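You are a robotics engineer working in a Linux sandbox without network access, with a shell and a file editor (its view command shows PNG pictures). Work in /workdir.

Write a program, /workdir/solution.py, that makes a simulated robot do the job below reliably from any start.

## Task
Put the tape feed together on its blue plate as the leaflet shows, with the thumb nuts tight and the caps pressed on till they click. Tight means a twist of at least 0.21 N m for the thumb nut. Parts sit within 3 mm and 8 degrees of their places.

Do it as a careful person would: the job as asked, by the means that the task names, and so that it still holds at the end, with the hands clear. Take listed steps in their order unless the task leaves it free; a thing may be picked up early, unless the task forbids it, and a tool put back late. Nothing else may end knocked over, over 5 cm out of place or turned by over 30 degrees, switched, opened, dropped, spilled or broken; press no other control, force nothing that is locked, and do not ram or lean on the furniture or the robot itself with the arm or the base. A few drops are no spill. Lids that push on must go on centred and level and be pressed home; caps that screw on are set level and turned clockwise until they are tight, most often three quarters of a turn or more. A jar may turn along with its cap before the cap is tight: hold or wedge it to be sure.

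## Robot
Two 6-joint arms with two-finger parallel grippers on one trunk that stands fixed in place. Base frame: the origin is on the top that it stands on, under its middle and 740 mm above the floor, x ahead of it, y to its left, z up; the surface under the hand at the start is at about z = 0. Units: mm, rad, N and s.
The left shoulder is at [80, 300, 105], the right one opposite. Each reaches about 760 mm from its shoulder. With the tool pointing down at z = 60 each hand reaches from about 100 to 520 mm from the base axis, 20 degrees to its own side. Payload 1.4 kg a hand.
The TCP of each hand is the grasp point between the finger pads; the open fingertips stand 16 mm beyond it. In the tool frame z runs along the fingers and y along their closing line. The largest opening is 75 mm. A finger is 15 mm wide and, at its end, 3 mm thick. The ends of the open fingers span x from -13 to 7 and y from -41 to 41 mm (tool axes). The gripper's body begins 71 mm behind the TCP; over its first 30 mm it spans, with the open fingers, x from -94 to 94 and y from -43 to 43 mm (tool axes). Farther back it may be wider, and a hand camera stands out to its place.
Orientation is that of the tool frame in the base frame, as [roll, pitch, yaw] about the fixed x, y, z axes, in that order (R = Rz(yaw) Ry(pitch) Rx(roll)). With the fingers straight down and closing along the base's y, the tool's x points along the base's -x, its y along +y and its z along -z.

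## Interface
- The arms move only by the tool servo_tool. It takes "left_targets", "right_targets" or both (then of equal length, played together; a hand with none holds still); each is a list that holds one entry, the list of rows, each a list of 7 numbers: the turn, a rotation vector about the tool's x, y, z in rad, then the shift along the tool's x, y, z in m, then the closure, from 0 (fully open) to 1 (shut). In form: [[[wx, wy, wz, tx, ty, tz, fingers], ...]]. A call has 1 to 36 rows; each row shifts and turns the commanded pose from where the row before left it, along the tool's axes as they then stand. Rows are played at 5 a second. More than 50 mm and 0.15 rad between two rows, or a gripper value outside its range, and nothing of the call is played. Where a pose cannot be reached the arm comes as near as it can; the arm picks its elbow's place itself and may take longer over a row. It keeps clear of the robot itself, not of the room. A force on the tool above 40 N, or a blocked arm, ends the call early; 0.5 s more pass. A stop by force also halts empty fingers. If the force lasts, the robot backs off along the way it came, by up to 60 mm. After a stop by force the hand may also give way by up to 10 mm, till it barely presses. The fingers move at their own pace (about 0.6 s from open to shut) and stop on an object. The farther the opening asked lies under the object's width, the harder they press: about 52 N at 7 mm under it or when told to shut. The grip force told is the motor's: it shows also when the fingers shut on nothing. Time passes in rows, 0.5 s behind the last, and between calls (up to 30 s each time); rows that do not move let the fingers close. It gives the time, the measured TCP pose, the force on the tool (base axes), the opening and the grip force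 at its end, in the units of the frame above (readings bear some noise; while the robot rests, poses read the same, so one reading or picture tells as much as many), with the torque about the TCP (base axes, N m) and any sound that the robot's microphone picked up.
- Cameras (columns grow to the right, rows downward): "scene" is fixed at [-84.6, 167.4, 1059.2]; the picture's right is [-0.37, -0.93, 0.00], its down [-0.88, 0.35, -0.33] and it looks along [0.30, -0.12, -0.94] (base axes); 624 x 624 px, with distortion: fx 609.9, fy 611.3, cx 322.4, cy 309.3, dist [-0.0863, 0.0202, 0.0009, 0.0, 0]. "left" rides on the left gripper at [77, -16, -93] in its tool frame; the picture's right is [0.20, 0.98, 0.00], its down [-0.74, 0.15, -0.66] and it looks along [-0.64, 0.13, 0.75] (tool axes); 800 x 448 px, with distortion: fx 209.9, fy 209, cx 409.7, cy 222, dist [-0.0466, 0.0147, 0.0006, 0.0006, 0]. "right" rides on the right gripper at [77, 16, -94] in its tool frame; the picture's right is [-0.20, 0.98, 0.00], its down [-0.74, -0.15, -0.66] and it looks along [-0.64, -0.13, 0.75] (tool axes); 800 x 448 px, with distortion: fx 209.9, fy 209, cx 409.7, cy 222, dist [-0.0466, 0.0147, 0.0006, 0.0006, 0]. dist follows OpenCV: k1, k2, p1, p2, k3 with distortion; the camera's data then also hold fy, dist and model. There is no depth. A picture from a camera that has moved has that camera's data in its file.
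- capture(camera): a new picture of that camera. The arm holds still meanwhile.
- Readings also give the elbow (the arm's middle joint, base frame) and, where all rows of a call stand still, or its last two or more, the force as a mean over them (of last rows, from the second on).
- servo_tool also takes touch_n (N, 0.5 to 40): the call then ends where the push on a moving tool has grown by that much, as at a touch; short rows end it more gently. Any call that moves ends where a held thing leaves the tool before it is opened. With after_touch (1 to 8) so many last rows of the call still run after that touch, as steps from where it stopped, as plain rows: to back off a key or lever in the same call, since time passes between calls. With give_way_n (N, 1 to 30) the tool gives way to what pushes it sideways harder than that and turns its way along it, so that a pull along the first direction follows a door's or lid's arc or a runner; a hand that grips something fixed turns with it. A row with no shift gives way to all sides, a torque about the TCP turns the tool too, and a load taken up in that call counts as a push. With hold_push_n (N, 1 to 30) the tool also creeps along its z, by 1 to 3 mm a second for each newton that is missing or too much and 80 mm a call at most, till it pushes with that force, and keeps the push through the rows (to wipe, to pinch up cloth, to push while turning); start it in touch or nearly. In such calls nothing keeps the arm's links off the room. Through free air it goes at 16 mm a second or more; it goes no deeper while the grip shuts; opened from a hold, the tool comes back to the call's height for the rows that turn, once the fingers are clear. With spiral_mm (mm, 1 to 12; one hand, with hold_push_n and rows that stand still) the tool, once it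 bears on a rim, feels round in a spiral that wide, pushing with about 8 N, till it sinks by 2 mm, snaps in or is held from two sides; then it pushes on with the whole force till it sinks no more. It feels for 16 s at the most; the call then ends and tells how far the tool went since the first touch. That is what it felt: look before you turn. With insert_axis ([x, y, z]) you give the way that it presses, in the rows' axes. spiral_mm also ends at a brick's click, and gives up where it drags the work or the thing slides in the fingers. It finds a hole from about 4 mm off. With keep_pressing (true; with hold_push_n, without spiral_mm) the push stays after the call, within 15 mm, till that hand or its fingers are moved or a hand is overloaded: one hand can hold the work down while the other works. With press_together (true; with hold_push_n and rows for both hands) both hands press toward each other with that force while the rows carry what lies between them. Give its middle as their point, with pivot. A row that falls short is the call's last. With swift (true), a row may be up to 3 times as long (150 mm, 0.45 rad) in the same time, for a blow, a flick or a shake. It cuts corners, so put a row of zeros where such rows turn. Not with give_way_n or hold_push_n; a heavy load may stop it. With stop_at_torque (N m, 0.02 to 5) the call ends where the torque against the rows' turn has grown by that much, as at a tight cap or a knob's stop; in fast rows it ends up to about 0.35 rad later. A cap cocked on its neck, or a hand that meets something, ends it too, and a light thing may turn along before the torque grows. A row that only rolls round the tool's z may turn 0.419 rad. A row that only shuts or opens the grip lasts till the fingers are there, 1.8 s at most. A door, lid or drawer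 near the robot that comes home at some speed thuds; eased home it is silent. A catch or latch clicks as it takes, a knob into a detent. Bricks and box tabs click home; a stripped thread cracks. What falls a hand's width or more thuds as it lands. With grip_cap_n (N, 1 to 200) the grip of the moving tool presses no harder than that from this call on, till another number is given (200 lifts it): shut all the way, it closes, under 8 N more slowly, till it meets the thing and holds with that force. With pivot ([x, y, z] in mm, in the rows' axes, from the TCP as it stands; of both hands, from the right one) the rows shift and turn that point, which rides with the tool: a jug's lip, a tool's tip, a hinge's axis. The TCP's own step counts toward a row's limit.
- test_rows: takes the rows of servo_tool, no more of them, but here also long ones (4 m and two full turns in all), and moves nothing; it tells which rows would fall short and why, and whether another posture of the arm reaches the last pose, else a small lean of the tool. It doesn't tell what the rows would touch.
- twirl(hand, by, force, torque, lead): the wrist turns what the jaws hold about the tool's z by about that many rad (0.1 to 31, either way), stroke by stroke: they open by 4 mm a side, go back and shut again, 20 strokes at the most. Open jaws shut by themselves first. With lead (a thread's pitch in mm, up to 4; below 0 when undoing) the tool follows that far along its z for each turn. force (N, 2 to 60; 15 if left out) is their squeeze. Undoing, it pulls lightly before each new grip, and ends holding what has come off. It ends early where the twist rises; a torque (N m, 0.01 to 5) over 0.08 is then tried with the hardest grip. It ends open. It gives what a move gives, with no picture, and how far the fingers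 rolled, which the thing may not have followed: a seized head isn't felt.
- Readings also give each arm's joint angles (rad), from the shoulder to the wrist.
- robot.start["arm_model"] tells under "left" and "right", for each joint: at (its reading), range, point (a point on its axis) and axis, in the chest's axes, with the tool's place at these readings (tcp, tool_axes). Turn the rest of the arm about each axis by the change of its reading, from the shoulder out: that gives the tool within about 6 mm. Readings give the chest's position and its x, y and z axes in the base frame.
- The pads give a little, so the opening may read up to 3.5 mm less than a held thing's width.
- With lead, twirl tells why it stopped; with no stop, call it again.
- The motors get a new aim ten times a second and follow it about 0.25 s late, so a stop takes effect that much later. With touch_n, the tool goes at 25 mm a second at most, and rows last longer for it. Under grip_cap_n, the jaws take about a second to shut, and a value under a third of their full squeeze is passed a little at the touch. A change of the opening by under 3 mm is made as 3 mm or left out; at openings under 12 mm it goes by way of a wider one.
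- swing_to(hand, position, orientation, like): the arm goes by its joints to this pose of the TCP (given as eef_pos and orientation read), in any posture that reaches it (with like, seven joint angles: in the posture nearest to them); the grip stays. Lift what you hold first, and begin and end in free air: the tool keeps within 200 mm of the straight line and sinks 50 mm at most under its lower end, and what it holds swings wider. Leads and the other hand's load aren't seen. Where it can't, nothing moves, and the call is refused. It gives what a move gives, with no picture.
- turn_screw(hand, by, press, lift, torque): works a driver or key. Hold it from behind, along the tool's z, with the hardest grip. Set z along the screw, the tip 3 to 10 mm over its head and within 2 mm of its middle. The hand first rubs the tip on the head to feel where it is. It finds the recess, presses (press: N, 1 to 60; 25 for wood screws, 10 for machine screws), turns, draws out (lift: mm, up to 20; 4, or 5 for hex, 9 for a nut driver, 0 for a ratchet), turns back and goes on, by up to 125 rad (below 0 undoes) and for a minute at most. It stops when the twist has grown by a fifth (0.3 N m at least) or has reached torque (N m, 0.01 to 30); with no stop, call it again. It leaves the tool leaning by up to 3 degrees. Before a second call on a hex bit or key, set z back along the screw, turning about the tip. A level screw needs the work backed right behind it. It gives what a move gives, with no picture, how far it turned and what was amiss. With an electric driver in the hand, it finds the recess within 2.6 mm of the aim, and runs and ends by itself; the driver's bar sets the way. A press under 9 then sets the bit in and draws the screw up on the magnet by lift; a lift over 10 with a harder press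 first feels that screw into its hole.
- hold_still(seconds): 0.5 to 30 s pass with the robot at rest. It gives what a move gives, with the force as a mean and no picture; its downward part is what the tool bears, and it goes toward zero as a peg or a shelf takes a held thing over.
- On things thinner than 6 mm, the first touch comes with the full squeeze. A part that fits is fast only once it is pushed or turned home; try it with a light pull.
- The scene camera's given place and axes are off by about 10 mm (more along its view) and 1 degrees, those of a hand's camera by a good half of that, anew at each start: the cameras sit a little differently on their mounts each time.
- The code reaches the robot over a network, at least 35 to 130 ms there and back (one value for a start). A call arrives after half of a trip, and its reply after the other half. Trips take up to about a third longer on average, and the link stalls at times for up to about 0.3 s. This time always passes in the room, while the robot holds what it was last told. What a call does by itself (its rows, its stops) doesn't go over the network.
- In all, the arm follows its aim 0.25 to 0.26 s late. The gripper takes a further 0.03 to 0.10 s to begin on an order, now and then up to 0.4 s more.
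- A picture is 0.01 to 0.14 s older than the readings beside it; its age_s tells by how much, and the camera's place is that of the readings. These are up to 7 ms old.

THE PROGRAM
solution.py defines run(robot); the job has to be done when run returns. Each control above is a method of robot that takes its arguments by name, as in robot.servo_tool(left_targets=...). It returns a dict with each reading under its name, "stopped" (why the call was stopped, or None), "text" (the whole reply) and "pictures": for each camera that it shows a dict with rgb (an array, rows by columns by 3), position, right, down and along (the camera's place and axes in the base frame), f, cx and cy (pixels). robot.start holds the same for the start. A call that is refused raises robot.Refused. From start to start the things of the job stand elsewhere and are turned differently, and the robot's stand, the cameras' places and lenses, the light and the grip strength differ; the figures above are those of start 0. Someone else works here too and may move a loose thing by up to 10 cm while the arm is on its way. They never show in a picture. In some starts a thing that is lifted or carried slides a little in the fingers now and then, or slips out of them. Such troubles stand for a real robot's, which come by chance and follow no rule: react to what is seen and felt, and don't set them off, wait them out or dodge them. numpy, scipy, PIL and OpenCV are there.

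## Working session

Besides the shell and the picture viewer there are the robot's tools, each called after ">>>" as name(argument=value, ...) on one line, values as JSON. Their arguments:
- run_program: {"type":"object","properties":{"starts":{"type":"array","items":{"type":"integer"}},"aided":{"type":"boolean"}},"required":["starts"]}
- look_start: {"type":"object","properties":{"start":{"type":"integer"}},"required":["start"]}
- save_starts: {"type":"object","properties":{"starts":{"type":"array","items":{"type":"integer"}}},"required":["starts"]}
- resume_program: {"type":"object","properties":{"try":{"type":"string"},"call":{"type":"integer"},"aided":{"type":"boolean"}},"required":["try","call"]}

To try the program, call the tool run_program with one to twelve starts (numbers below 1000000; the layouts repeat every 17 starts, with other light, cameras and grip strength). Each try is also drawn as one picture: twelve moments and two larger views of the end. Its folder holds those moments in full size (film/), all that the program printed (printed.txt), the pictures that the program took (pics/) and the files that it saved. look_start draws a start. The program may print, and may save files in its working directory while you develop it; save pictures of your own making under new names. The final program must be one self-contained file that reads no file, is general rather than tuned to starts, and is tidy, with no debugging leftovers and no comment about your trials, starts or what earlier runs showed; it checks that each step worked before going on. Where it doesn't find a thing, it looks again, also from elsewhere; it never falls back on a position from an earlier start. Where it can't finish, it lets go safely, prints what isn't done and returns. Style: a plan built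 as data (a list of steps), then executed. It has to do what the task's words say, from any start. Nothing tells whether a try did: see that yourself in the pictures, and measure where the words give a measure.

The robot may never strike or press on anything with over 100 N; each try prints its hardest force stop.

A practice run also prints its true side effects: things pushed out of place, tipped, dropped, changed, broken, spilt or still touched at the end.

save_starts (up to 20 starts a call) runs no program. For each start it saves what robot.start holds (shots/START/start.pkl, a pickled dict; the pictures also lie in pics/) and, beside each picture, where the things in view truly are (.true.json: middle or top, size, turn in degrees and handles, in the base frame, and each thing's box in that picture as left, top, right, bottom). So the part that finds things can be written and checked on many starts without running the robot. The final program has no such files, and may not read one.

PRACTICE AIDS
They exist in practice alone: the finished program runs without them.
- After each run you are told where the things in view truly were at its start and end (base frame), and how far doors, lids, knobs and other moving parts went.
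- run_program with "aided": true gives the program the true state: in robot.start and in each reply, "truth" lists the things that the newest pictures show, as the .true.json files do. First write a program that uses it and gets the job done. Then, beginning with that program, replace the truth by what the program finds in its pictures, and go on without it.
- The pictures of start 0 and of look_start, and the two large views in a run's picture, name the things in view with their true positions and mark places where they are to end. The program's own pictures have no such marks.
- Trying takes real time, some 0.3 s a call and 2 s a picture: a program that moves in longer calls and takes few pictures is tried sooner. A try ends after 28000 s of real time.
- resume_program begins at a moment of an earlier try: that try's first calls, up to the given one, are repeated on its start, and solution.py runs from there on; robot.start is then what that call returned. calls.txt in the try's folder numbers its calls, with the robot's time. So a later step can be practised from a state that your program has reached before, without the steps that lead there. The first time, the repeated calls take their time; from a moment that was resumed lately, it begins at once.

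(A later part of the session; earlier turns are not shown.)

```bash
cd /workdir; cat src/c_vision.py src/d_model.py; cat dev/trace.py dev/dg.py dev/sub.py
```

```text
# ---------------------------------------------------------------- pictures

def camera_pose(picture):
    """The camera's pose as the picture tells it."""
    u, _, v = np.linalg.svd(np.array([picture['right'], picture['down'], picture['along']], float).T)
    return Pose(picture['position'], u @ v)


def stiffness(shift, spin):
    """Information matrix of a pose that is known to within these spreads (one, or one per axis)."""
    return np.diag(1 / np.r_[np.broadcast_to(shift, 3), np.broadcast_to(spin, 3)] ** 2)


def carry(lever):
    """Takes a twist about one point to the same motion as a twist about a point that lies a lever away."""
    matrix = np.eye(6)
    matrix[:3, 3:] = np.cross(np.eye(3), lever).T
    return matrix


def sample(image, pixels):
    pixels = pixels.astype(np.float32)
    return cv2.remap(image, pixels[..., 0], pixels[..., 1], cv2.INTER_LINEAR, borderMode=cv2.BORDER_REPLICATE)


class Shot:
    """A picture, where it was taken from, and which colour each pixel shows."""

    def __init__(self, picture, pose):
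        self.pose = pose
        self.focal = np.array([picture['f'], picture.get('fy', picture['f'])], float)
        self.centre = np.array([picture['cx'], picture['cy']], float)
        self.distortion = np.r_[np.array(picture.get('dist', []), float), np.zeros(5)][:5]
        rgb = np.asarray(picture['rgb'], np.float32)
        self.size = np.array(rgb.shape[1::-1])
        self.tone = (rgb / 255) ** 1.6
        self.hues = self._classify(np.log(cv2.GaussianBlur(rgb, (0, 0), 0.7) + 3))

    def _classify(self, logs):
        x, y = np.meshgrid(np.arange(60.0, 560, 8), np.arange(-480.0, 360, 8))
        pixels = self.project(np.stack([x, y, 0 * x], -1))
        top = sample(logs, pixels)[self.shows(pixels)]
        if len(top) < 50:
            top = logs[::8, ::8].reshape(-1, 3)
        green = top[:, 1] - (top[:, 0] + top[:, 2]) / 2
        logs = logs - np.median(top[green > np.percentile(green, 85) - 0.07], axis=0)
        red, green, blue = cv2.split(logs)
        traits = red - green, blue - green, np.maximum(np.maximum(red, green), blue)
        best, hues = np.full(red.shape, 16, np.float32), np.full(red.shape, -1, np.int8)
        for index, (means, spreads) in enumerate(HUES.values()):
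            gap = sum(((trait - mean) / spread) ** 2 for trait, mean, spread in zip(traits, means, spreads))
            hues[gap < best] = index
            best = np.minimum(best, gap)
        return hues

    def mask(self, hues):
        return np.isin(self.hues, [list(HUES).index(hue) for hue in hues.split()]).astype(np.float32)

    def from_above(self, hues, points):
        """How much of these colours the picture shows at each of a grid of points."""
        pixels = self.project(points)
        return sample(self.mask(hues), pixels) * self.shows(pixels)

    def blobs(self, hues):
        """The convex outlines of the patches of these colours."""
        mask = cv2.morphologyEx(self.mask(hues).astype(np.uint8), cv2.MORPH_OPEN, np.ones((2, 2), np.uint8))
        rims = cv2.findContours(mask, cv2.RETR_EXTERNAL, cv2.CHAIN_APPROX_SIMPLE)[0]
        hulls = [cv2.convexHull(rim).astype(np.float32) - 0.5 for rim in rims]
        return [hull for hull in hulls if cv2.contourArea(hull) > 20]

    def hull(self, body):
        return cv2.convexHull(self.project(body.points).astype(np.float32))

    def project(self, points):
        local = (points - self.pose.p) @ self.pose.R
        x, y = (np.clip(local[..., i] / np.maximum(local[..., 2], 1e-3), -4, 4) for i in (0, 1))
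        k1, k2, p1, p2, k3 = self.distortion
        r2 = x * x + y * y
        gain = 1 + r2 * (k1 + r2 * (k2 + r2 * k3))
        bent = np.stack([x * gain + 2 * p1 * x * y + p2 * (r2 + 2 * x * x),
                         y * gain + p1 * (r2 + 2 * y * y) + 2 * p2 * x * y], -1)
        return np.where(local[..., 2:] > 1, bent * self.focal + self.centre, -1e4)

    def on_level(self, pixels, z):
        """Where the lines of sight of these pixels meet the level z; not a number where they never do."""
        matrix = np.array([[self.focal[0], 0, self.centre[0]], [0, self.focal[1], self.centre[1]], [0, 0, 1]])
        flat = cv2.undistortPointsIter(np.asarray(pixels, float).reshape(-1, 1, 2), matrix, self.distortion,
                                       None, None, (cv2.TERM_CRITERIA_COUNT, 30, 0))[:, 0]
        rays = np.c_[flat, np.ones(len(flat))] @ self.pose.R.T
        return self.pose.p + rays * ((z - self.pose.p[2]) / np.where(rays[:, 2] < -0.05, rays[:, 2], np.nan))[:, None]

    def grain(self, point):
        """How many mm a pixel spans at that point."""
        return float(np.linalg.norm(point - self.pose.p) / self.focal[0])

    def shows(self, pixels, margin=3):
        return ((pixels > margin) & (pixels < self.size - 1 - margin)).all(-1)


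class Outline:
    """Points on those edges of a body that a shot should show, each with the direction across its edge.

    On the silhouette that direction points outward.
    """

    def __init__(self, shot, body, screens):
        shape, eye = body.shape, body.pose.inverse(shot.pose.p)
        pixel = np.linalg.norm(eye) / shot.focal[0]
        points, tangents = shape.edges(eye, 1.6 * pixel)
        world = body.pose(points)
        pixels = shot.project(world)
        keep = shot.shows(pixels, 4) & ~shape.cuts(eye, points, -0.25)
        self.expected = int(keep.sum())
        for screen in screens:
            keep &= ~screen.cuts(shot.pose.p, world + 4 * unit(shot.pose.p - world), pixel)
        self.points, self.pixels, world = points[keep], pixels[keep], world[keep]
        across = unit(np.cross(tangents[keep], self.points - eye)) * pixel
        hits = [shape.cuts(eye, eye + 3 * (self.points + by * across - eye), 0) for by in (0.2, -0.2, 2.5, -2.5)]
        self.rim = hits[0] != hits[1]
        across[hits[0] & self.rim] *= -1
        along = shot.project(world + 0.1 * tangents[keep] @ body.pose.R.T) - self.pixels
        self.weights = np.minimum(np.linalg.norm(along, axis=1) * 10 * pixel, 1) * (self.rim | (hits[2] & hits[3]))
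        self.normals = unit(along[:, ::-1] * (-1, 1))
        outward = shot.project(body.pose(self.points + across)) - self.pixels
        self.normals[(outward * self.normals).sum(1) < 0] *= -1

    def profiles(self, image, steps):
        lines = self.pixels[:, None] + self.normals[:, None] * steps[:, None]
        sideways = (self.normals[:, ::-1] * (-0.8, 0.8))[:, None]
        return (sample(image, lines - sideways) + sample(image, lines) + sample(image, lines + sideways)) / 3

    def colour_steps(self, mask, reach):
        """How far out from each silhouette point the body's colour ends, and how clearly."""
        steps = np.arange(-reach - 3.0, reach + 3.5)
        sums = np.cumsum(np.pad(self.profiles(mask, steps), ((0, 0), (1, 0))), axis=1)
        drops = (sums[:, 3:-4] - sums[:, :-7] - sums[:, 7:] + sums[:, 4:-3]) / 3
        best = (drops - 0.3 * np.abs(steps[3:-3]) / reach).argmax(1)
        return steps[3:-3][best], self.rim * (drops[np.arange(len(best)), best] > 0.5)

    def sharp_steps(self, tone, reach):
        """How far across from each point the picture has an edge, to a fraction of a pixel, and how clearly."""
        steps = np.arange(-reach - 1.75, reach + 2, 0.5)
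        lines = self.profiles(tone, steps)
        slopes = np.linalg.norm(lines[:, 3:] - lines[:, :-3], axis=2)
        middles, rows = steps[:-3] + 0.75, np.arange(len(lines))
        peaks = (slopes[:, 2:-2] >= slopes[:, 1:-3]) & (slopes[:, 2:-2] >= slopes[:, 3:-1])
        score = peaks * slopes[:, 2:-2] * np.exp(-(middles[2:-2] / reach) ** 2 * 1.5)
        best = score.argmax(1) + 2
        before, peak, after = (slopes[rows, best + i] for i in (-2, 0, 2))
        offsets = middles[best] + np.clip(0.5 * (after - before) / np.maximum(2 * peak - before - after, 1e-6), -0.6, 0.6)
        contrast = peak / (np.linalg.norm(lines[rows, best + 1] + lines[rows, best + 2], axis=1) / 2 + 0.06)
        return offsets, peaks.any(1) * np.clip((contrast - 0.06) / 0.12, 0, 1)


@dataclass
class Fit:
    """A pose that was fitted to a picture, and how well the picture bears it out."""
    pose: Pose
    information: np.ndarray
    support: float = 0.0
    colour: float = 0.0
    share: float = 0.0


def fit_body(shot, body, prior, screens=(), coarse=(5,), fine=(2.5, 1.5, 1.5), start=None, select=None):
    """Moves a body till its edges lie on those in the picture: by its colour first, then finely.

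    coarse and fine tell how many pixels to search in each round. The prior holds the body to where it was given,
    and select may rule out points of its shape.
    """
    pose, mask = start or body.pose, shot.mask(body.shape.hues)
    for stage, reach in enumerate((*coarse, *fine)):
        outline = Outline(shot, Body(body.shape, pose), screens)
        if len(outline.points) < 8:
            return Fit(body.pose, np.zeros((6, 6)))
        wanted = outline.weights * (select(outline.points) if select else 1)
        sides = outline.profiles(mask, np.array([-3.0, -2, 2, 3]))
        coloured = sides[:, :2].max(1) > sides[:, 2:].min(1) + 0.3
        if stage < len(coarse):
            offsets, trust = outline.colour_steps(mask, reach)
        else:
            offsets, trust = outline.sharp_steps(shot.tone, reach)
            trust = trust * np.where(outline.rim & ~coloured, 0.15, 1)
        targets, swell = outline.pixels + outline.normals * offsets[:, None], 0.0
        for _ in range(4):
            world = pose(outline.points)
            pixels = shot.project(world)
            misses = ((targets - pixels) * outline.normals).sum(1) - swell * outline.rim
            rates = ((shot.project(world[:, None] + 0.01 * np.eye(3)) - pixels[:, None]) * outline.normals[:, None]).sum(2) * 100
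            rates = np.c_[rates, np.cross(world - pose.p, rates), outline.rim]
            weights = wanted * trust / ((reach / 4) ** 2 + misses ** 2) / 3
            seen = rates.T @ (rates * weights[:, None])
            seen[6, 6] += 1 / 0.12 ** 2
            pull = rates.T @ (weights * misses) + np.r_[prior @ pose.twist_to(body.pose), -swell / 0.12 ** 2]
            step = np.linalg.solve(seen + np.pad(prior, (0, 1)), pull)
            pose, swell = pose.nudged(step[:6]), swell + step[6]
    borne = (np.abs(misses) < max(0.75, 0.75 / shot.grain(pose.p))) & (trust > 0.02)
    return Fit(pose, seen[:6, :6] - np.outer(seen[:6, 6], seen[6, :6]) / seen[6, 6],
               support=float(wanted @ borne / max(wanted.sum(), 1e-6)),
               colour=float(wanted @ (outline.rim & coloured) / max(wanted @ outline.rim, 1e-6)),
               share=len(outline.points) / max(outline.expected, 1))


def best_fit(shot, body, prior, screens=(), reach=8, start=None):
    """The better of two fits: one that goes by the body's colour first, and one by edges alone."""
    coarse = [by for by in (reach, reach / 2, reach / 5) if by > 4]
    fits = (fit_body(shot, body, prior, screens, coarse, start=start),
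            fit_body(shot, body, prior, screens, (), (5, 3, 2, 1.5, 1.5), start))
    return max(fits, key=lambda fit: fit.support + 0.4 * fit.colour)


def camera_doubt(shot, body, shift, spin):
    """The prior for a body whose pose is known, in a picture whose camera is known only to within these spreads."""
    lever = carry(shot.pose.p - body.pose.p)
    return lever.T @ stiffness(shift, spin) @ lever


def find_plate(shot):
    """The plate's rough pose in a view from above, or None."""
    x, y = np.meshgrid(np.arange(0.0, 700, 2), np.arange(-600.0, 600, 2))
    grid = np.stack([x, y, np.full_like(x, DECK)], -1)
    blue = (cv2.blur(shot.from_above('blue', grid), (5, 5)) > 0.5).astype(np.uint8)
    blue = cv2.morphologyEx(blue, cv2.MORPH_OPEN, np.ones((7, 7), np.uint8))
    count, labels = cv2.connectedComponents(blue)
    found = []
    for label in range(1, count):
        middle, (a, b), angle = cv2.minAreaRect(grid[labels == label][:, :2].astype(np.float32))
        misfit = abs(min(a, b) - 150) + abs(max(a, b) - 260)
        if misfit < 50:
            found.append((misfit, Pose.upright((*middle, 0), wrap(np.radians(angle + 90 * (a > b)), np.pi))))
    return min(found, key=lambda entry: entry[0])[1] if found else None


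def find_leaflet(shot, plate):
    """The room that the leaflet takes up behind the plate, as a list of one body or none."""
    x, y = np.meshgrid(np.arange(80.0, 330, 3), np.arange(-420.0, 420, 3))
    grid = plate(np.stack([x, y, 0 * x], -1))
    covered = (shot.shows(shot.project(grid)) & (shot.from_above('top', grid) < 0.5)).astype(np.uint8)
    for operation, size in ((cv2.MORPH_CLOSE, 3), (cv2.MORPH_OPEN, 30)):
        covered = cv2.morphologyEx(covered, operation, np.ones((size, size), np.uint8), borderValue=0)
    count, labels = cv2.connectedComponents(covered)
    paper = np.bincount(labels.ravel(), shot.from_above('cream white', grid).ravel())
    if count < 2 or paper[1:].max() < 1000:
        return []
    board = labels == 1 + paper[1:].argmax()
    foot = x[board].min()
    edge = y[board & (x < foot + 25)]
    sides = edge.min() - 5, edge.max() + 5
    return [Body(Shape([Prism((foot, foot + 200, *sides, 0), (foot + 145, foot + 200, *sides, 270))]), plate)]


def overlap(one, other):
    """How much of the area of two convex outlines they share."""
    areas = cv2.contourArea(one), cv2.contourArea(other)
    shared = min(cv2.intersectConvexConvex(one, other)[0], *areas)
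    return shared / max(sum(areas) - shared, 1e-6)


def centroid(hull):
    moments = cv2.moments(hull)
    return np.array([moments['m10'], moments['m01']]) / moments['m00']


@dataclass(eq=False)
class Part(Body):
    """A loose part, how well a picture bore it out, and how many mm a pixel of that picture spanned there."""
    score: float = 0.0
    grain: float = np.inf


def match_part(shot, guess, screens, reach=5):
    """The part fitted to the picture near where it is guessed to stand."""
    fit = best_fit(shot, guess, stiffness([15, 15, 1.5], [0.004, 0.004, 0.2]), screens, reach)
    outline = Outline(shot, Body(guess.shape, fit.pose), screens) if fit.share > 0.4 else None
    if outline is None or not outline.rim.any():
        return Part(guess.shape, guess.pose)
    alone = outline.profiles(shot.mask('top blue'), np.array([3.0]))[outline.rim].mean()
    score = fit.support * fit.colour * min(1, alone / 0.6) * min(1, fit.share / 0.85)
    return Part(guess.shape, fit.pose, score, shot.grain(fit.pose.p))


def guess_parts(shot, kind, screens, grain):
    """Where patches of its colour and size hint at a part of this kind that stands on the top."""
    for blob in shot.blobs(kind.hues):
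        middle = shot.on_level(centroid(blob), kind.height / 2)
        if not shot.grain(middle) < grain or any(screen.cuts(shot.pose.p, middle, 0)[0] for screen in screens):
            continue
        yaws = [0] if kind.round else np.arange(12) * np.pi / 12
        bodies = [Body(kind, Pose.upright((*middle[0, :2], 0), yaw)) for yaw in yaws]
< truncated lines 290-296 >
...rts that a picture shows on the top, as far off as a pixel spans less than the grain."""
    matches = [match_part(shot, part, screens, 20) for part in expected]
    matches += [match_part(shot, guess, screens) for kind in KINDS for guess in guess_parts(shot, kind, screens, grain)]
    found = []
    for part in sorted(matches, key=lambda part: -part.score):
        if part.score > 0.4 and all(flat_gap(part.pose.p, other.pose.p) > 20 for other in found):
            found.append(part)
    return found


# ---------------------------------------------------------------- where the hands truly are

SIDES = ('left', 'right')
JOINTS = [0, 1, 3, 4, 5, 6]


def read_pose(reply, side):
    roll, pitch, yaw = reply[side + '_orientation']
    return Pose(reply[side + '_eef_pos'], turn([0, 0, yaw]) @ turn([0, pitch, 0]) @ turn([roll, 0, 0]))


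class Chain:
    """The joints of an arm, as its readings have them."""

    def __init__(self, start, side):
        model, chest = start['arm_model'][side], np.array(start['chest position'], float)
        axes = np.array(start['chest axes'], float)
        self.home, self.limits = np.array(model['at'])[JOINTS], np.array(model['range'])[JOINTS]
        self.points = np.array(model['point'])[JOINTS] @ axes + chest
        self.axes = unit(np.array(model['axis'])[JOINTS] @ axes)
        u, _, v = np.linalg.svd((np.array(model['tool_axes']) @ axes).T)
        self.tool = Pose(np.array(model['tcp']) @ axes + chest, u @ v)

    def forward(self, angles):
        """The tool's pose, and the twist that each joint gives it."""
        R, shift, axes, points = np.eye(3), np.zeros(3), [], []
        for axis, point, angle in zip(self.axes, self.points, angles - self.home):
            axes.append(R @ axis)
            points.append(R @ point + shift)
            R = R @ turn(axis * angle)
            shift = points[-1] - R @ point
        pose, axes = Pose(shift, R) @ self.tool, np.array(axes)
        return pose, np.vstack([np.cross(axes, pose.p - np.array(points)).T, axes.T])

    def bearing(self, point):
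        return float(np.arctan2(*(point - self.points[0])[1::-1]))

    def solve(self, pose, angles=None):
        """Joint angles for a pose, or None."""
        if angles is None:
            angles, bearing = self.home.copy(), self.bearing(pose.p)
            angles[0] = bearing * self.axes[0, 2]
            angles[5] = wrap(pose.yaw - bearing) * np.sign(self.axes[5, 2])
        scale = np.array([1, 1, 1, 200, 200, 200.0])
        for _ in range(25):
            at, twists = self.forward(angles)
            miss, twists = at.twist_to(pose) * scale, twists * scale[:, None]
            if miss @ miss < 1e-3:
                return angles
            step = np.linalg.solve(twists.T @ twists + 10 * np.eye(6), twists.T @ miss)
            angles = angles + step / max(1, np.abs(step).max() / 0.5)
        return None

    def slack(self, angles):
        """How far the nearest joint is from its end, or the elbow from being stretched."""
        ends = np.minimum(angles - self.limits[:, 0], self.limits[:, 1] - angles)
        return float(min(ends.min(), angles[2] - 0.45))


class Calibration:
    """The errors of both arms' joints and camera mounts, and the plate's pose, fitted to all views so far.

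    Per arm the unknowns are six joint offsets, the sag of four joints and the twist of the camera's mount.
    Then come the height and lean of the robot's stand, and the plate's shift and turn.
    """
    ARM = np.r_[0.015, 0.015, 0.02, 0.05, 0.05, 0.05, [0.012] * 4, [5.0] * 3, [0.008] * 3]
    SPREADS = np.r_[ARM, ARM, 3, 0.02, 0.02, 40, 40, 0.05]
    PLAY = stiffness(0.45, 0.0028)

    def __init__(self, start, plate):
        self.chains = {side: Chain(start, side) for side in SIDES}
        self.mounts = {side: read_pose(start, side).inverse @ camera_pose(start['pictures'][side]) for side in SIDES}
        self.first_plate, self.values, self.views = plate, np.zeros(len(self.SPREADS)), []

    def _own(self, side):
        return SIDES.index(side) * len(self.ARM) + np.arange(len(self.ARM))

    @property
    def plate(self):
        x, y, yaw = self.values[-3:]
        return self.first_plate.nudged(np.array([x, y, 0, 0, 0, yaw]))

    @property
    def stand(self):
        """The robot as it truly stands on the top."""
        return Pose().nudged(np.r_[0, 0, self.values[-6:-3], 0])

    def mount(self, side):
        """The camera in the tool frame."""
        return self.mounts[side].nudged(self.values[self._own(side)[10:]])

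    def errors(self, side, angles):
        """True less read joint angles."""
        own, twists = self.values[self._own(side)], self.chains[side].forward(angles)[1]
        return own[:6] - np.r_[0, own[6:10] * twists[2, 1:5] / 300, 0]

    def forward(self, side, angles):
        """The true pose of a tool at these joint readings."""
        return self.stand @ self.chains[side].forward(angles + self.errors(side, angles))[0]

    def tool(self, side, read, angles):
        """The true pose of a tool that is read as given."""
        return self.forward(side, angles) @ self.chains[side].forward(angles)[0].inverse @ read

    def add(self, side, fit, camera, reading=None):
        """Takes in a fit of the plate (with the arm's reading) or of the fingers, made for that camera pose."""
        local = np.kron(np.eye(2), camera.R.T)
        self.views.append((side, camera.inverse @ fit.pose, local @ fit.information @ local.T, reading))
        for _ in range(2):
            total, pull = np.diag(1 / self.SPREADS ** 2), -self.values / self.SPREADS ** 2
            for view in self.views:
                miss, rates, weight = self._compare(*view)
                weight = weight / (1 + miss @ weight @ miss / 25)
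                total += rates.T @ weight @ rates
                pull += rates.T @ weight @ miss
            self.values = self.values + np.linalg.solve(total, pull)

    def _compare(self, side, seen, information, reading):
        """The twist from the expected to the seen camera pose, its rates with the unknowns, and its weight."""
        own, rates = self._own(side), np.zeros((6, len(self.values)))
        tool, target = (self.tool(side, *reading), self.plate) if reading else (Pose(), Pose())
        camera = tool @ self.mount(side)
        rates[:, own[10:]] = np.kron(np.eye(2), tool.R)
        axes, to_target = np.kron(np.eye(2), camera.R), carry(target.p - camera.p)
        weight = to_target.T @ axes @ information @ axes.T @ to_target
        play = stiffness(0.1, 0.001)
        if reading:
            twists = self.chains[side].forward(reading[1])[1]
            rates[:, own[:6]] = carry(camera.p - tool.p) @ twists
            rates[:, own[6:10]] = -rates[:, own[1:5]] * twists[2, 1:5] / 300
            rates[:, -6:-3] = carry(camera.p)[:, 2:5]
            rates[:, -3:] = -carry(camera.p - target.p)[:, [0, 1, 5]]
            play = self.PLAY
        weight = weight - weight @ np.linalg.solve(weight + play, weight)
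        return camera.twist_to(target @ seen.inverse), rates, weight




# ======== development tracing (not part of the final program)
import pickle, time, traceback, functools
np.set_printoptions(linewidth=220, suppress=True, precision=1)
LOG=open('log.txt','w'); SHOTS=[]; TAG=['cal']; NOW=[0.0]; BENCH=[None]
def log(*a): print('%6.0f'%NOW[0],*a,file=LOG,flush=True)
def _pk(p): return (p.p,p.R)
def _look(self):
    r=self.robot.capture(camera=self.side); picture=r['pictures'][self.side]
    s=Shot(picture, self.pose @ self.calibration.mount(self.side))
    SHOTS.append(dict(pic=picture,side=self.side,cam=_pk(s.pose),tool=_pk(self.pose),opening=self.reading('opening'),truth=r.get('truth'),tag=TAG[0],t=self.reply['time_s'],
        plate=_pk(self.calibration.plate),load=self.load and (self.load.shape.name,self.load.pose.p,self.load.pose.R),
        read=_pk(self.read),angles=self.angles,reply={k:v for k,v in self.reply.items() if k.startswith(self.side)},
        seated=[(b.shape.name,*_pk(b.pose)) for b in BENCH[0].seated], loose=[(b.shape.name,*_pk(b.pose),b.score) for b in BENCH[0].loose]))
    log('    shot',len(SHOTS)-1,TAG[0])
    return s
Hand.look=_look
KEYS=('stops so far','time_s','left_','right_','chest ')
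_call=Hand.call
VERBOSE=[False]
def _traced_call(self,**a):
    try: return _call(self,**a)
    finally:
        NOW[0]=self.reply['time_s']
        extra=[l for l in self.reply['text'].split('\n') if not l.startswith(KEYS) and 'joints allow' not in l]
        if extra or self.reply['stopped']: log('    >>',self.reply['stopped'],extra)
        if VERBOSE[0]:
            q=BENCH[0].calibration.plate.inverse@self.pose
            log('      .',len(a[self.side+'_targets'][0]),'p',q.p,'yaw %.2f'%q.yaw,'lag',self.read.p-self.command.p,'F',self.reading('force'),'T',self.reading('wrist_torque'),'op',self.reading('opening'),self.reading('gripper_force'))
Hand.call=_traced_call
def _fmt(x):
    if isinstance(x,Pose): return '%s yaw %.2f'%(x.p,x.yaw)
    if isinstance(x,Move): return 'cost %.1f %s lean %.2f grip(%g,%g) from %s score %.2f to %s final %s'%(x.cost,x.hold.hand.side,x.hold.lean,x.hold.grip.width,x.hold.grip.back,_fmt(x.source),x.part.score,_fmt(x.target),x.final)
    if isinstance(x,Part): return '%s %s sc %.2f gr %.2f'%(x.shape.name,_fmt(x.pose),x.score,x.grain)
    if isinstance(x,float): return '%.2f'%x
    if isinstance(x,(list,tuple)): return '['+', '.join(_fmt(y) for y in x)+']'
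    return str(x)
def _trace(name,owner=None,verbose=None,tag=False):
    f=getattr(owner,name) if owner else globals()[name]
    @functools.wraps(f)
    def g(*a,**k):
        old,oldtag=VERBOSE[0],TAG[0]
        if verbose is not None: VERBOSE[0]=verbose
        if tag: TAG[0]=TAG[0].split(':')[0]+':'+name
        try:
            r=f(*a,**k); log('  ',name,'->',_fmt(r)); return r
        except Exception as e:
            log('  ',name,'!!',repr(e)); raise
        finally: VERBOSE[0],TAG[0]=old,oldtag
    setattr(owner,name,g) if owner else globals().__setitem__(name,g)
    return f,g
for n in ('allowed_move','stroke_range_',): 
    if n in globals(): _trace(n)
_new=dict([_trace('pick_up',tag=True),_trace('set_down',tag=True),_trace('recover',tag=True,verbose=True),_trace('thread_on',tag=True),_trace('lower',verbose=True),
  _trace('press_home',tag=True,verbose=True),_trace('screw_down',tag=True,verbose=True),_trace('tighten'),_trace('height_on_post',tag=True),_trace('take_on_post',tag=True,verbose=True),_trace('search',Bench,tag=True)])
for s in PLAN:
    if s.fasten in _new: object.__setattr__(s,'fasten',_new[s.fasten])
_take_hold=take_hold
def take_hold(hold,pose):
    try: _take_hold(hold,pose)
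    finally: log('   take_hold off',(pose@hold.tool).inverse(hold.hand.pose.p),'op',hold.hand.reading('opening'),hold.hand.reading('gripper_force'))
_best_fit=best_fit; QUIET=[0]
def best_fit(shot,body,*a,**k):
    f=_best_fit(shot,body,*a,**k)
    if not QUIET[0]: log('      fit',getattr(body.shape,'name','plate'),'sup %.2f col %.2f sh %.2f'%(f.support,f.colour,f.share),'moved',body.pose.twist_to(f.pose)*[1,1,1,57.3,57.3,57.3])
    return f
_take_in=Bench.take_in
def _traced_take_in(self,*a,**k):
    QUIET[0]+=1
    try: r=_take_in(self,*a,**k)
    finally: QUIET[0]-=1
    log('   take_in',' | '.join('%s %.0f,%.0f %.2f'%(p.shape.name,*p.pose.p[:2],p.score) for p in r)); return r
Bench.take_in=_traced_take_in
_get_ready=Bench.get_ready
def _traced_get_ready(self):
    BENCH[0]=self; _get_ready(self)
    log('plate',_fmt(self.calibration.plate),'cal',self.calibration.values*np.r_[[57.3]*10,1,1,1,[57.3]*3,[57.3]*10,1,1,1,[57.3]*3,1,57.3,57.3,1,1,57.3])
    if len(self.fixtures)>3: log('leaflet',self.fixtures[3].shape.bounds)
    pickle.dump(dict(values=self.calibration.values,first=_pk(self.calibration.first_plate),scene_pose=_pk(self.scene_pose)),open('cal.pkl','wb'))
Bench.get_ready=_traced_get_ready
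_carry_out=carry_out
def carry_out(bench,step):
    TAG[0]='%d'%PLAN.index(step); log('STEP',TAG[0],step); _carry_out(bench,step)
_run=run
def run(robot):
    try: _run(robot)
    except Exception:
        log(traceback.format_exc()); raise
    finally:
        log('END'); pickle.dump(SHOTS,open('shots.pkl','wb'))
import re,sys,glob,os
runs=[os.path.basename(d) for a in sys.argv[1:] for d in sorted(glob.glob(f'runs/{a}*'))]
for run in runs:
    print('==',run); step='cal'; notes=[]; last=None; shot=None; strokes=0; seq=[]; fmax=0; prevfit=None
    def flush():
        if notes: print('  ',step,'; '.join(notes))
    for l in open(f'runs/{run}/log.txt'):
        w=l.split()
        if len(w)<2: continue
        if w[1]=='STEP' or w[1]=='END':
            if fmax>24: notes.append('Fmax %.0f'%fmax)
            flush(); step=' '.join(w[2:4]); notes=[]; strokes=0; seq=[]; fmax=0
        elif w[1]=='shot': shot=w[2]
        elif w[1]=='leaflet': notes.append(re.sub(r'array|[()\s]','',l[7:]))
        elif w[1]=='plate' and w[2][0]=='[': notes.append('plate '+l.split('plate')[1].split('cal')[0].strip())
        elif w[1]=='.':
            m=re.search(r'F \[(\S+), (\S+), (\S+)\] T \[\S+ \S+ (\S+)\] op (\S+) (\S+)',l); fmax=max(fmax,sum(float(m[i])**2 for i in (1,2,3))**.5)
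            if w[2]=='3' and seq and float(m[6])>10: seq[-1].append(m[4])
        elif 'torque grew' in l: seq.append([])
        elif w[1]=='>>':
            if 'snap' not in l: notes.append('[%s] '%w[0]+l.split('>>')[1][:75].strip())
        elif w[2:3]==['!!']: notes.append('%s !! %s @%s'%(w[1],l.split('!!')[1].strip()[8:60],shot))
        elif w[1]=='search': notes.append('SEARCH')
        elif w[1]=='allowed_move':
            if w[3]=='None': notes.append('NOMOVE')
            elif float(w[4])>2.8 or w[-1]=='False': notes.append(('RELAY ' if w[-1]=='False' else '')+' '.join(w[3:9]))
        elif w[1]=='lower' and float(w[3])>2.2: notes.append('low '+w[3])
        elif w[1]=='height_on_post' and (w[3]=='None' or abs(float(w[3]))>3): notes.append('height %s @%s'%(w[3],shot))
        elif w[1]=='take_hold':
            strokes+=1; v=[float(x) for x in re.search(r'\[(.*?)\]',l)[1].split()]
            if abs(v[0])>4.5 or abs(v[1])>4.5 or (strokes==1 and abs(v[2])>3): notes.append('off %s'%v)
        elif w[1]=='screw_down':
            if strokes>14 or len(seq)>1 or not seq or len(seq[-1])>7: notes.append('strokes %d '%strokes+'|'.join(' '.join(s) for s in seq))
        elif w[1]=='fit' and step!='cal':
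            m=re.search(r'fit (.*) sup (\S+) col (\S+) sh (\S+) moved \[(.*)\]',l); mv=[float(x) for x in m[5].split()]
            if float(m[2])<0.68 and prevfit!=shot: notes.append('sup %s %s @%s'%(m[1][:5],m[2],shot)); prevfit=shot
            elif max(map(abs,mv[:3]))>5 and prevfit!=shot: notes.append('moved %s %s @%s'%(m[1][:5],mv[:3],shot)); prevfit=shot
def sub(path,a,b,n=1):
    s=open(path).read(); assert s.count(a)>=1,(path,a); assert n==0 or s.count(a)==n,(path,a,s.count(a)); open(path,'w').write(s.replace(a,b))
```

```bash
cd /workdir; awk '/STEP 15/,/STEP 16/' runs/020_start12/log.txt | cut -c1-190 | head -150
```

```text
   745 STEP 15 thumb nut on the far axle
   752    allowed_move -> cost 0.4 right lean 0.00 grip(27.5,0) from [ 200.9 -209.2   -0.2] yaw 0.57 score 0.98 to [338.9 -48.8  54.6] yaw 0.73 final True
   757     shot 100 15:pick_up
   757    take_in thumb nut 202,-209 0.93
   760     shot 101 15:pick_up
   760       fit thumb nut sup 0.87 col 1.00 sh 1.00 moved [ 0.5  0.8 -0.6  0.   0.   0.3]
   763    take_hold off [-0.4 -0.1  1.6] op 26.7 50.3
   764     shot 102 15:pick_up
   764       fit thumb nut sup 1.00 col 1.00 sh 0.83 moved [ 0.6 -0.1  0.2  0.7 -1.3 -0. ]
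   764    pick_up -> None
   768     shot 103 15:thread_on
   768       fit thumb nut sup 0.94 col 1.00 sh 0.83 moved [-0.9  0.1  0.6  0.5  3.8 -0.1]
   768       fit plate sup 0.82 col 0.94 sh 0.33 moved [ 0.3  0.4  0.1  0.4  0.1 -0.1]
   776       . 2 p [ 28.5 -65.5  88.3] yaw -0.07 lag [1.1 5.8 5.8] F [4.0, 0.7, 15.2] T [-0.04, 0.05, -0.03] op 26.7 51.2
   777       . 2 p [ 28.  -66.   86.6] yaw -0.07 lag [ 0.8  6.  10.1] F [4.5, 0.3, 21.6] T [-0.08, 0.02, -0.04] op 26.7 50.9
   777    lower -> 7.27
   779     shot 104 15:thread_on
   779       fit thumb nut sup 1.00 col 1.00 sh 0.83 moved [ 0.2 -0.  -0.2  0.1 -0.  -0. ]
   779       fit plate sup 0.85 col 0.92 sh 0.29 moved [-2.6 -0.1 -1.1 -0.   0.3  0.4]
   786       . 2 p [ 24.  -66.7  87.3] yaw -0.06 lag [-9.4  0.5  9.9] F [2.2, -1.3, 20.5] T [0.02, -0.08, -0.01] op 26.7 50.0
   787       . 2 p [ 24.1 -66.7  86.2] yaw -0.06 lag [-11.5  -0.5  14.9] F [0.6, -2.8, 24.6] T [0.02, -0.17, 0.0] op 26.7 50.3
   787    lower -> 7.40
   788     shot 105 15:thread_on
   788       fit thumb nut sup 0.95 col 1.00 sh 0.82 moved [ 0.2 -0.1  0.1  0.1 -0.6 -0. ]
   788       fit plate sup 0.86 col 0.92 sh 0.28 moved [-0.1  0.7 -1.7  0.2 -0.1  0.2]
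   796       . 2 p [ 25.  -65.6  86.5] yaw -0.07 lag [-23.  -11.   13.9] F [0.2, -3.0, 24.4] T [-0.08, -0.05, -0.01] op 26.7 50.7
   797       . 2 p [ 25.  -65.4  82.9] yaw -0.07 lag [-24.5 -11.2  16.3] F [-2.8, -5.5, 27.5] T [-0.06, -0.16, -0.07] op 26.7 50.3
   797    lower -> 4.81
   798     shot 106 15:thread_on
   798       fit thumb nut sup 0.96 col 1.00 sh 0.83 moved [-0.1  0.1  0.3 -0.  -0.2  0. ]
   798       fit plate sup 0.85 col 0.95 sh 0.28 moved [ 0.4  1.2 -2.7  0.2 -0.2  0.2]
   804     >> stopped in row 1 (right hand): the force on the tool passed its limit at 40 N (the readings are from after the stop); the commanded pose is now the measured one ['stopped in ro
   806       . 2 p [ 28.2 -65.8  79.8] yaw -0.06 lag [-1.6 -0.8  5.1] F [4.1, 2.3, 14.0] T [-0.24, 0.14, 0.06] op 26.7 50.3
   806       . 2 p [ 29.1 -66.9  78.5] yaw -0.07 lag [-2.2 -2.6  8.8] F [0.8, 0.5, 21.8] T [-0.53, -0.14, 0.01] op 26.7 50.3
   806    lower -> 1.80
   806    thread_on -> [339.  -47.7  51.8] yaw -0.07
   809       . 10 p [ 26.5 -66.4  79.7] yaw -1.23 lag [-1.4 -0.5  0.7] F [0.8, -0.1, 8.3] T [-0.04, -0.21, 0.08] op 26.7 49.5
   811       . 1 p [ 27.1 -66.7  80.6] yaw -1.24 lag [-0.8 -0.8  1.6] F [-0.3, 0.0, 0.0] T [-0.01, 0.01, 0.02] op 45.7 0.1
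   815       . 16 p [ 25.4 -69.   75.8] yaw 2.68 lag [-1.8 -3.8 -5.2] F [2.2, 3.0, -0.1] T [-0.01, 0.05, -0.01] op 45.7 0.0
   815       . 1 p [ 29.9 -61.4  80.2] yaw 2.78 lag [ 0.8  0.1 -5.7] F [1.5, 1.0, -1.0] T [-0.01, -0.01, 0.0] op 45.7 0.1
   816       . 1 p [ 29.2 -63.1  81.9] yaw 2.77 lag [ 2.8  2.2 -4.6] F [1.7, 2.6, -1.0] T [0.02, 0.02, 0.02] op 45.7 0.0
   817       . 1 p [ 28.  -64.9  82.1] yaw 2.74 lag [ 3.5  2.6 -3.4] F [1.4, 2.3, -0.1] T [0.05, 0.01, 0.02] op 45.7 0.0
   819       . 1 p [ 27.  -67.2  81.3] yaw 2.73 lag [ 2.5  0.3 -4.3] F [-0.5, -1.8, -0.5] T [-0.19, 0.12, 0.01] op 26.5 51.2
   819    take_hold off [ 1.1 -1.8 -9.5] op 26.5 51.2
   825       . 31 p [ 26.7 -66.   79.2] yaw -1.23 lag [-1.2 -0.1  0.4] F [1.3, -0.5, 7.1] T [0.04, -0.21, 0.0] op 26.5 50.1
   827       . 1 p [ 27.1 -66.   79.9] yaw -1.24 lag [-0.8 -0.1  1.1] F [-0.8, -0.5, 0.1] T [-0.02, -0.01, 0.0] op 45.4 0.1
   831       . 16 p [ 26.5 -68.5  76.1] yaw 2.68 lag [-0.8 -3.3 -4.1] F [1.8, 3.6, 0.1] T [-0.04, 0.02, -0.02] op 45.4 0.0
   832       . 1 p [ 28.3 -63.5  80.2] yaw 2.77 lag [ 0.2 -1.6 -3.9] F [1.5, 1.6, 0.2] T [-0.07, 0.03, -0.02] op 45.4 0.1
   832       . 1 p [ 28.8 -62.4  80.7] yaw 2.77 lag [ 1.7  1.3 -3.2] F [-1.2, -1.1, -1.3] T [0.03, -0.03, 0.05] op 45.4 0.0
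   833       . 1 p [ 26.  -65.8  79.5] yaw 2.74 lag [ 0.4  0.7 -3.8] F [1.0, 1.2, -0.1] T [-0.02, 0.01, 0.04] op 45.4 0.0
   834       . 1 p [ 26.  -66.1  79.6] yaw 2.74 lag [ 0.4  0.4 -3.7] F [0.4, -1.5, 0.4] T [-0.09, 0.05, 0.04] op 26.9 43.4
   834    take_hold off [ 2.2 -0.8 -7.8] op 26.9 43.4
   841       . 31 p [ 27.  -66.6  78.2] yaw -1.23 lag [-0.8 -0.8  0.2] F [-0.7, -0.2, 6.9] T [0.06, -0.37, 0.08] op 26.7 42.5
   843       . 1 p [ 27.  -66.7  79. ] yaw -1.25 lag [-0.8 -0.8  1. ] F [0.0, 0.8, 0.1] T [-0.01, 0.0, 0.01] op 45.7 0.0
   846       . 16 p [ 25.7 -67.7  74.9] yaw 2.68 lag [-1.6 -2.5 -4.5] F [1.8, 2.6, 1.1] T [-0.01, 0.06, -0.01] op 45.7 0.1
   847       . 1 p [ 28.9 -64.8  79. ] yaw 2.78 lag [ 0.  -2.1 -4.7] F [0.3, 1.2, -0.7] T [-0.02, -0.02, -0.03] op 45.7 0.0
   848       . 1 p [ 30.1 -62.8  81.4] yaw 2.77 lag [ 2.9  0.3 -2.6] F [-1.2, -1.6, -1.9] T [0.03, -0.02, 0.03] op 45.7 0.0
   849       . 1 p [ 28.  -64.6  79.9] yaw 2.74 lag [ 3.6  0.9 -1.9] F [1.5, 1.4, 0.9] T [-0.01, -0.02, 0.02] op 45.7 0.1
   850       . 1 p [ 26.1 -65.8  78.9] yaw 2.73 lag [ 1.7 -0.3 -3. ] F [-1.6, -3.6, 0.0] T [0.01, 0.13, 0.07] op 26.5 50.5
   850    take_hold off [ 2.1 -0.5 -7.1] op 26.5 50.5
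   857       . 31 p [ 26.6 -65.7  77.9] yaw -1.24 lag [-1.2  0.2  0.7] F [2.5, 2.3, 6.2] T [-0.23, 0.01, 0.07] op 26.4 50.2
   859       . 1 p [ 26.8 -65.8  78.3] yaw -1.26 lag [-1.   0.1  1.1] F [-1.2, -0.5, -0.6] T [-0.01, 0.01, -0.03] op 45.2 0.1
   862       . 16 p [ 27.5 -68.7  74.4] yaw 2.68 lag [ 0.3 -3.5 -4.3] F [2.0, 2.7, 0.6] T [0.01, 0.04, -0.02] op 45.2 0.1
   863       . 1 p [ 28.7 -64.9  78.5] yaw 2.78 lag [ 1.8 -3.2 -4.2] F [1.9, 3.1, 0.6] T [0.01, 0.02, -0.05] op 45.2 0.0
   864       . 1 p [ 29.2 -62.2  80.2] yaw 2.77 lag [ 3.9 -0.2 -2.4] F [-1.8, -2.8, -0.6] T [0.0, -0.04, 0.0] op 45.2 0.0
   865       . 1 p [ 27.3 -64.4  79.7] yaw 2.74 lag [ 3.9  0.6 -1.2] F [0.2, -0.9, 0.4] T [0.06, -0.04, 0.01] op 45.2 0.1
   866       . 1 p [ 26.7 -66.5  79.5] yaw 2.73 lag [ 3.3 -1.5 -1.5] F [-0.1, -1.4, 3.0] T [0.04, 0.0, 0.04] op 26.7 42.2
   866    take_hold off [ 1.4 -1.1 -7.7] op 26.7 42.2
   872       . 31 p [ 26.3 -65.8  77.7] yaw -1.23 lag [-1.5  0.1  1.3] F [0.8, -0.2, 8.7] T [-0.07, -0.19, 0.06] op 26.5 42.6
   874       . 1 p [ 26.4 -65.6  78.3] yaw -1.25 lag [-1.3  0.3  1.9] F [0.3, 0.2, 0.7] T [-0.02, 0.02, -0.04] op 45.6 0.0
   878       . 16 p [ 26.9 -68.   73.5] yaw 2.71 lag [-0.4 -2.7 -4.3] F [1.5, 2.3, 1.2] T [-0.03, -0.01, -0.01] op 45.6 0.0
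   878       . 1 p [ 30.4 -64.2  77.3] yaw 2.75 lag [ 2.8 -1.7 -4.7] F [1.3, 1.5, -1.2] T [0.0, -0.05, -0.06] op 45.6 0.0
   879       . 1 p [ 28.2 -63.3  79.1] yaw 2.76 lag [ 3.7  0.2 -3.2] F [-1.1, -0.5, -1.5] T [0.01, -0.01, 0.02] op 45.6 0.1
   880       . 1 p [ 27.4 -64.4  78.3] yaw 2.74 lag [ 3.9  1.  -2.6] F [0.0, 0.1, 0.5] T [0.03, -0.05, 0.02] op 45.6 0.1
   881       . 1 p [ 26.9 -66.7  78.4] yaw 2.73 lag [ 3.4 -1.3 -2.6] F [2.5, 3.1, 1.8] T [-0.04, 0.03, 0.01] op 26.7 40.7
   881    take_hold off [ 1.2 -1.3 -6.6] op 26.7 40.7
   888       . 31 p [ 26.5 -65.7  76.6] yaw -1.23 lag [-1.4  0.2  1. ] F [0.0, -0.1, 5.9] T [0.01, -0.17, 0.03] op 26.5 41.3
   889       . 1 p [ 26.5 -65.7  76.9] yaw -1.25 lag [-1.4  0.2  1.3] F [-0.6, 0.0, 0.8] T [-0.02, 0.02, -0.01] op 45.6 0.0
   893       . 16 p [ 26.2 -66.4  72.6] yaw 2.70 lag [-1.1 -1.1 -4.4] F [2.6, 3.4, 0.3] T [-0.07, 0.01, -0.05] op 45.6 0.1
   894       . 1 p [ 28.5 -65.3  77.4] yaw 2.75 lag [ 0.1 -1.3 -3.9] F [1.7, 1.4, -0.5] T [0.0, 0.04, 0.01] op 45.6 0.0
   895       . 1 p [ 27.4 -67.1  77.3] yaw 2.76 lag [-1.  -3.1 -4.1] F [0.1, 1.5, 0.0] T [-0.01, 0.0, 0.0] op 26.5 50.6
   895    take_hold off [ 0.7 -1.7 -5.5] op 26.5 50.6
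   902       . 32 p [ 26.9 -65.8  75.4] yaw -1.23 lag [-0.9  0.1  0.6] F [0.4, 0.2, 7.4] T [-0.07, -0.33, 0.07] op 26.4 50.7
   904       . 1 p [ 26.9 -66.1  75.8] yaw -1.24 lag [-0.9 -0.2  1. ] F [0.8, 0.0, -0.1] T [-0.01, 0.0, 0.01] op 45.2 0.1
   908       . 16 p [ 16.5 -36.3  72.5] yaw 2.68 lag [-10.6  29.2  -2.5] F [-6.5, 10.8, 6.0] T [0.0, 0.04, -0.24] op 44.9 0.1
   909       . 3 p [ 20.9 -38.9  71.4] yaw 2.81 lag [-16.8  55.9  -6.2] F [-12.7, 20.9, 7.8] T [-0.03, -0.09, -0.52] op 44.0 0.1
   910       . 3 p [ 22.6 -40.7  70.4] yaw 2.76 lag [-21.4  80.6 -11. ] F [-15.9, 20.9, 10.0] T [0.07, 0.23, -0.44] op 43.7 0.1
   911     >> stopped in row 3 (right hand): the arm was blocked (hand on something outside); the commanded pose is now the measured one ['stopped in row 3 (right hand): the arm was blocked 
   911       . 3 p [ 20.5 -33.7  71.3] yaw 2.75 lag [0. 0. 0.] F [-3.2, 5.2, 9.7] T [-0.29, 0.01, -0.15] op 45.1 0.0
   911    screw_down !! Mishap('the hand was stopped')
   912       . 1 p [ 20.6 -32.9  71.3] yaw 2.75 lag [0.2 0.8 0.1] F [-2.5, 5.2, 7.7] T [-0.28, -0.01, -0.1] op 45.1 0.2
   913       . 2 p [ 23.2 -37.6 101.7] yaw 2.74 lag [ 2.7 -3.9 -6. ] F [0.2, -0.3, -1.9] T [0.04, 0.02, 0.05] op 45.2 0.0
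   913    recover -> None
   919     shot 107 15:height_on_post
   919       fit plate sup 0.81 col 0.92 sh 0.34 moved [-0.  -0.4 -0.1  0.1  0.2  0. ]
   919       fit thumb nut sup 0.97 col 0.95 sh 1.00 moved [-0.1 -1.3  5.9  0.7  0.5  0. ]
   919    height_on_post -> 5.91
   921       . 1 p [ 30.3 -74.  101.9] yaw -0.06 lag [ 2.  -8.6 -1.9] F [1.8, 1.0, 0.3] T [0.02, 0.0, 0.05] op 51.3 0.0
   922       . 1 p [ 28.  -70.8  94.6] yaw -0.07 lag [  1.6 -14.1  -2.1] F [0.3, 0.4, -0.2] T [-0.06, 0.0, 0.06] op 51.3 0.0
   922       . 1 p [ 28.3 -65.2  95.3] yaw -0.06 lag [  1.7 -14.   -1.5] F [-1.8, -3.2, -0.5] T [0.01, 0.04, 0.0] op 51.3 0.1
   923       . 1 p [ 26.8 -65.   83.6] yaw -0.06 lag [  0.2 -13.8  -1.5] F [0.1, -0.2, 0.9] T [-0.04, 0.01, 0.02] op 51.3 0.0
   924       . 2 p [ 28.3 -64.1  75.7] yaw -0.06 lag [  0.2 -12.5  -3.5] F [2.7, 2.5, 0.2] T [-0.04, 0.04, 0.04] op 51.3 0.0
   925       . 1 p [ 29.3 -64.8  74.7] yaw -0.06 lag [  1.2 -13.2  -4.5] F [-4.4, -3.9, -0.2] T [0.04, -0.03, 0.04] op 26.4 41.5
   925    take_hold off [-0.9  0.6  3. ] op 26.4 41.5
   925    lower -> -1.59
   925    take_on_post -> None
   928       . 10 p [ 28.7 -70.3  74.1] yaw -1.26 lag [ 0.8 -4.5 -1.7] F [2.0, 3.8, 1.0] T [-0.12, -0.2, 0.05] op 26.4 40.8
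   929       . 1 p [ 29.2 -70.1  74.2] yaw -1.26 lag [ 1.3 -4.3 -1.6] F [0.6, 1.8, 1.1] T [0.02, 0.01, 0.0] op 45.4 0.0
   933       . 16 p [ 29.  -77.4  74.8] yaw 2.68 lag [  1.6 -12.4  -3. ] F [2.6, 2.3, 0.1] T [0.01, 0.01, -0.01] op 45.4 0.1
   934       . 2 p [ 28.  -65.5  76.5] yaw 2.78 lag [  2.1 -12.8  -4.1] F [-0.4, -1.0, -1.3] T [-0.05, -0.05, -0.07] op 45.4 0.0
   935       . 1 p [ 26.4 -64.   77.2] yaw 2.77 lag [  1.2 -11.6  -4.3] F [2.4, 1.4, -0.6] T [-0.06, 0.06, 0.02] op 45.4 0.1
   936       . 1 p [ 26.  -65.3  77.4] yaw 2.76 lag [  0.7 -12.9  -4.2] F [-1.4, -1.6, -0.4] T [-0.02, 0.01, 0.02] op 26.9 42.7
   936    take_hold off [ 2.3 -0.1 -5.6] op 26.9 42.7
   943       . 32 p [ 27.9 -68.7  75.9] yaw -1.24 lag [-0.1 -3.   0.4] F [1.3, 4.6, 1.6] T [0.03, -0.22, 0.06] op 26.9 43.1
   945     >> None ["right hand out of reach, approached as far as the arm can: row 1 (row 1: the arm can't take that pose from this posture; short by 0.0 mm and 0.052 rad)"]
   945       . 1 p [ 27.9 -67.8  76. ] yaw -1.25 lag [0. 0. 0.] F [1.2, 2.0, 0.9] T [-0.01, -0.02, -0.06] op 45.7 0.1
   948       . 16 p [ 27.7 -73.5  73.1] yaw 2.70 lag [ 0.4 -8.3 -3.6] F [1.4, 3.6, -0.7] T [0.03, 0.02, 0.0] op 45.7 0.1
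   949       . 1 p [ 29.3 -64.1  77.9] yaw 2.77 lag [ 2.5 -7.3 -2.4] F [-2.8, -3.4, -1.3] T [0.06, -0.05, -0.04] op 45.7 0.1
   950       . 1 p [ 27.7 -64.1  77.5] yaw 2.76 lag [ 2.9 -6.2 -1.6] F [-1.7, -2.5, -2.1] T [0.03, 0.0, 0.07] op 45.7 0.2
   952       . 1 p [ 27.2 -66.7  77.3] yaw 2.75 lag [ 2.3 -8.8 -1.9] F [0.0, 0.8, 2.7] T [0.11, 0.01, 0.02] op 26.4 50.4
   952    take_hold off [ 1.  -1.4 -5.5] op 26.4 50.4
   959       . 31 p [ 27.4 -67.4  75.8] yaw -1.21 lag [-0.4 -1.7  1.3] F [1.7, 2.5, 4.4] T [0.17, -0.22, 0.03] op 26.4 50.2
   960     >> None ["right hand out of reach, approached as far as the arm can: row 1 (row 1: the arm can't take that pose from this posture; short by 0.0 mm and 0.052 rad)"]
   960       . 1 p [ 27.3 -66.6  76. ] yaw -1.22 lag [0. 0. 0.] F [1.6, 1.4, -0.6] T [0.01, 0.01, -0.01] op 45.2 0.2
   964       . 16 p [ 15.1 -36.7  70.9] yaw 2.69 lag [-11.9  28.9  -3.7] F [-8.4, 13.0, 8.0] T [-0.04, 0.02, -0.31] op 44.5 0.1
   965       . 3 p [ 13.6 -38.5  69.8] yaw 2.81 lag [-25.7  56.1  -8.6] F [-11.1, 18.3, 10.3] T [0.16, 0.33, -0.4] op 43.9 0.1
   966     >> stopped in row 3 (right hand): the arm was blocked (hand on something outside); the commanded pose is now the measured one ['stopped in row 3 (right hand): the arm was blocked 
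   966       . 3 p [ 19.  -33.2  70.1] yaw 2.77 lag [0. 0. 0.] F [-0.7, 4.9, 5.0] T [-0.18, 0.06, -0.1] op 45.1 0.1
   966    screw_down !! Mishap('the hand was stopped')
   967       . 1 p [ 18.9 -31.9  70.1] yaw 2.78 lag [-0.1  1.3  0.1] F [-0.5, 5.5, 5.1] T [-0.1, 0.06, -0.08] op 45.1 0.0
   968       . 2 p [ 23.9 -36.2 101.6] yaw 2.77 lag [ 4.9 -3.  -6. ] F [0.1, 0.3, -1.0] T [0.05, 0.01, -0.03] op 45.2 0.0
   968    recover -> None
   975     shot 108 15:height_on_post
   975       fit plate sup 0.85 col 0.92 sh 0.35 moved [ 0.2 -0.5  0.1  0.1 -0.   0.1]
   975       fit thumb nut sup 0.96 col 0.96 sh 1.00 moved [-0.1 -1.   4.4  1.   0.4  0. ]
   975    height_on_post -> 4.44
   976       . 1 p [ 29.8 -71.6 104.4] yaw -0.06 lag [ 1.4 -6.3  0.7] F [-1.4, -0.6, 0.5] T [0.03, -0.05, 0.06] op 51.3 0.1
   977       . 2 p [ 27.6 -70.1  93.6] yaw -0.06 lag [  0.5 -11.1   1. ] F [-0.3, -0.6, 0.6] T [-0.06, 0.01, 0.02] op 51.3 0.0
   978       . 1 p [ 28.8 -64.6  91.5] yaw -0.06 lag [  0.8 -10.4  -0.8] F [-2.8, -2.3, 0.1] T [-0.02, 0.01, 0.05] op 51.3 0.1
   979       . 1 p [ 27.5 -64.4  81.2] yaw -0.07 lag [-0.2 -9.5 -1.9] F [2.4, 2.4, 0.9] T [-0.02, 0.02, 0.01] op 51.3 0.1
   980       . 1 p [ 29.4 -64.4  80.4] yaw -0.07 lag [ 0.8 -8.5 -3.7] F [3.8, 3.2, 0.2] T [-0.03, 0.0, -0.03] op 51.3 0.1
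   980       . 1 p [ 29.9 -61.9  83. ] yaw -0.06 lag [ 2.4 -5.2 -3. ] F [0.3, -0.4, -1.9] T [0.09, 0.01, -0.02] op 51.3 0.1
   981       . 1 p [ 29.4 -64.9  83.8] yaw -0.06 lag [ 3.4 -4.9 -1.4] F [-2.6, -1.9, -1.5] T [0.03, -0.02, -0.07] op 51.3 0.0
   982       . 2 p [ 24.7 -67.8  75.3] yaw -0.06 lag [-0.4 -7.4 -2.3] F [3.4, 2.9, 0.5] T [-0.03, 0.0, 0.01] op 51.3 0.0
   983       . 1 p [ 25.5 -66.4  75.4] yaw -0.06 lag [ 0.4 -6.  -2.1] F [1.0, 1.1, 0.3] T [0.09, 0.03, -0.05] op 26.7 43.0
   983    take_hold off [ 2.8 -1.3  0.8] op 26.7 43.0
   983    lower -> -3.06
   983    take_on_post -> None
   986       . 10 p [ 27.5 -66.1  74.3] yaw -1.22 lag [-0.6 -0.4  0.1] F [0.3, 3.5, 0.9] T [0.21, -0.24, 0.03] op 26.7 42.6
   987       . 1 p [ 29.2 -70.2  73.3] yaw -1.25 lag [ 1.1 -4.4 -1. ] F [1.4, 3.1, 1.5] T [0.04, 0.03, 0.02] op 45.7 0.1
```

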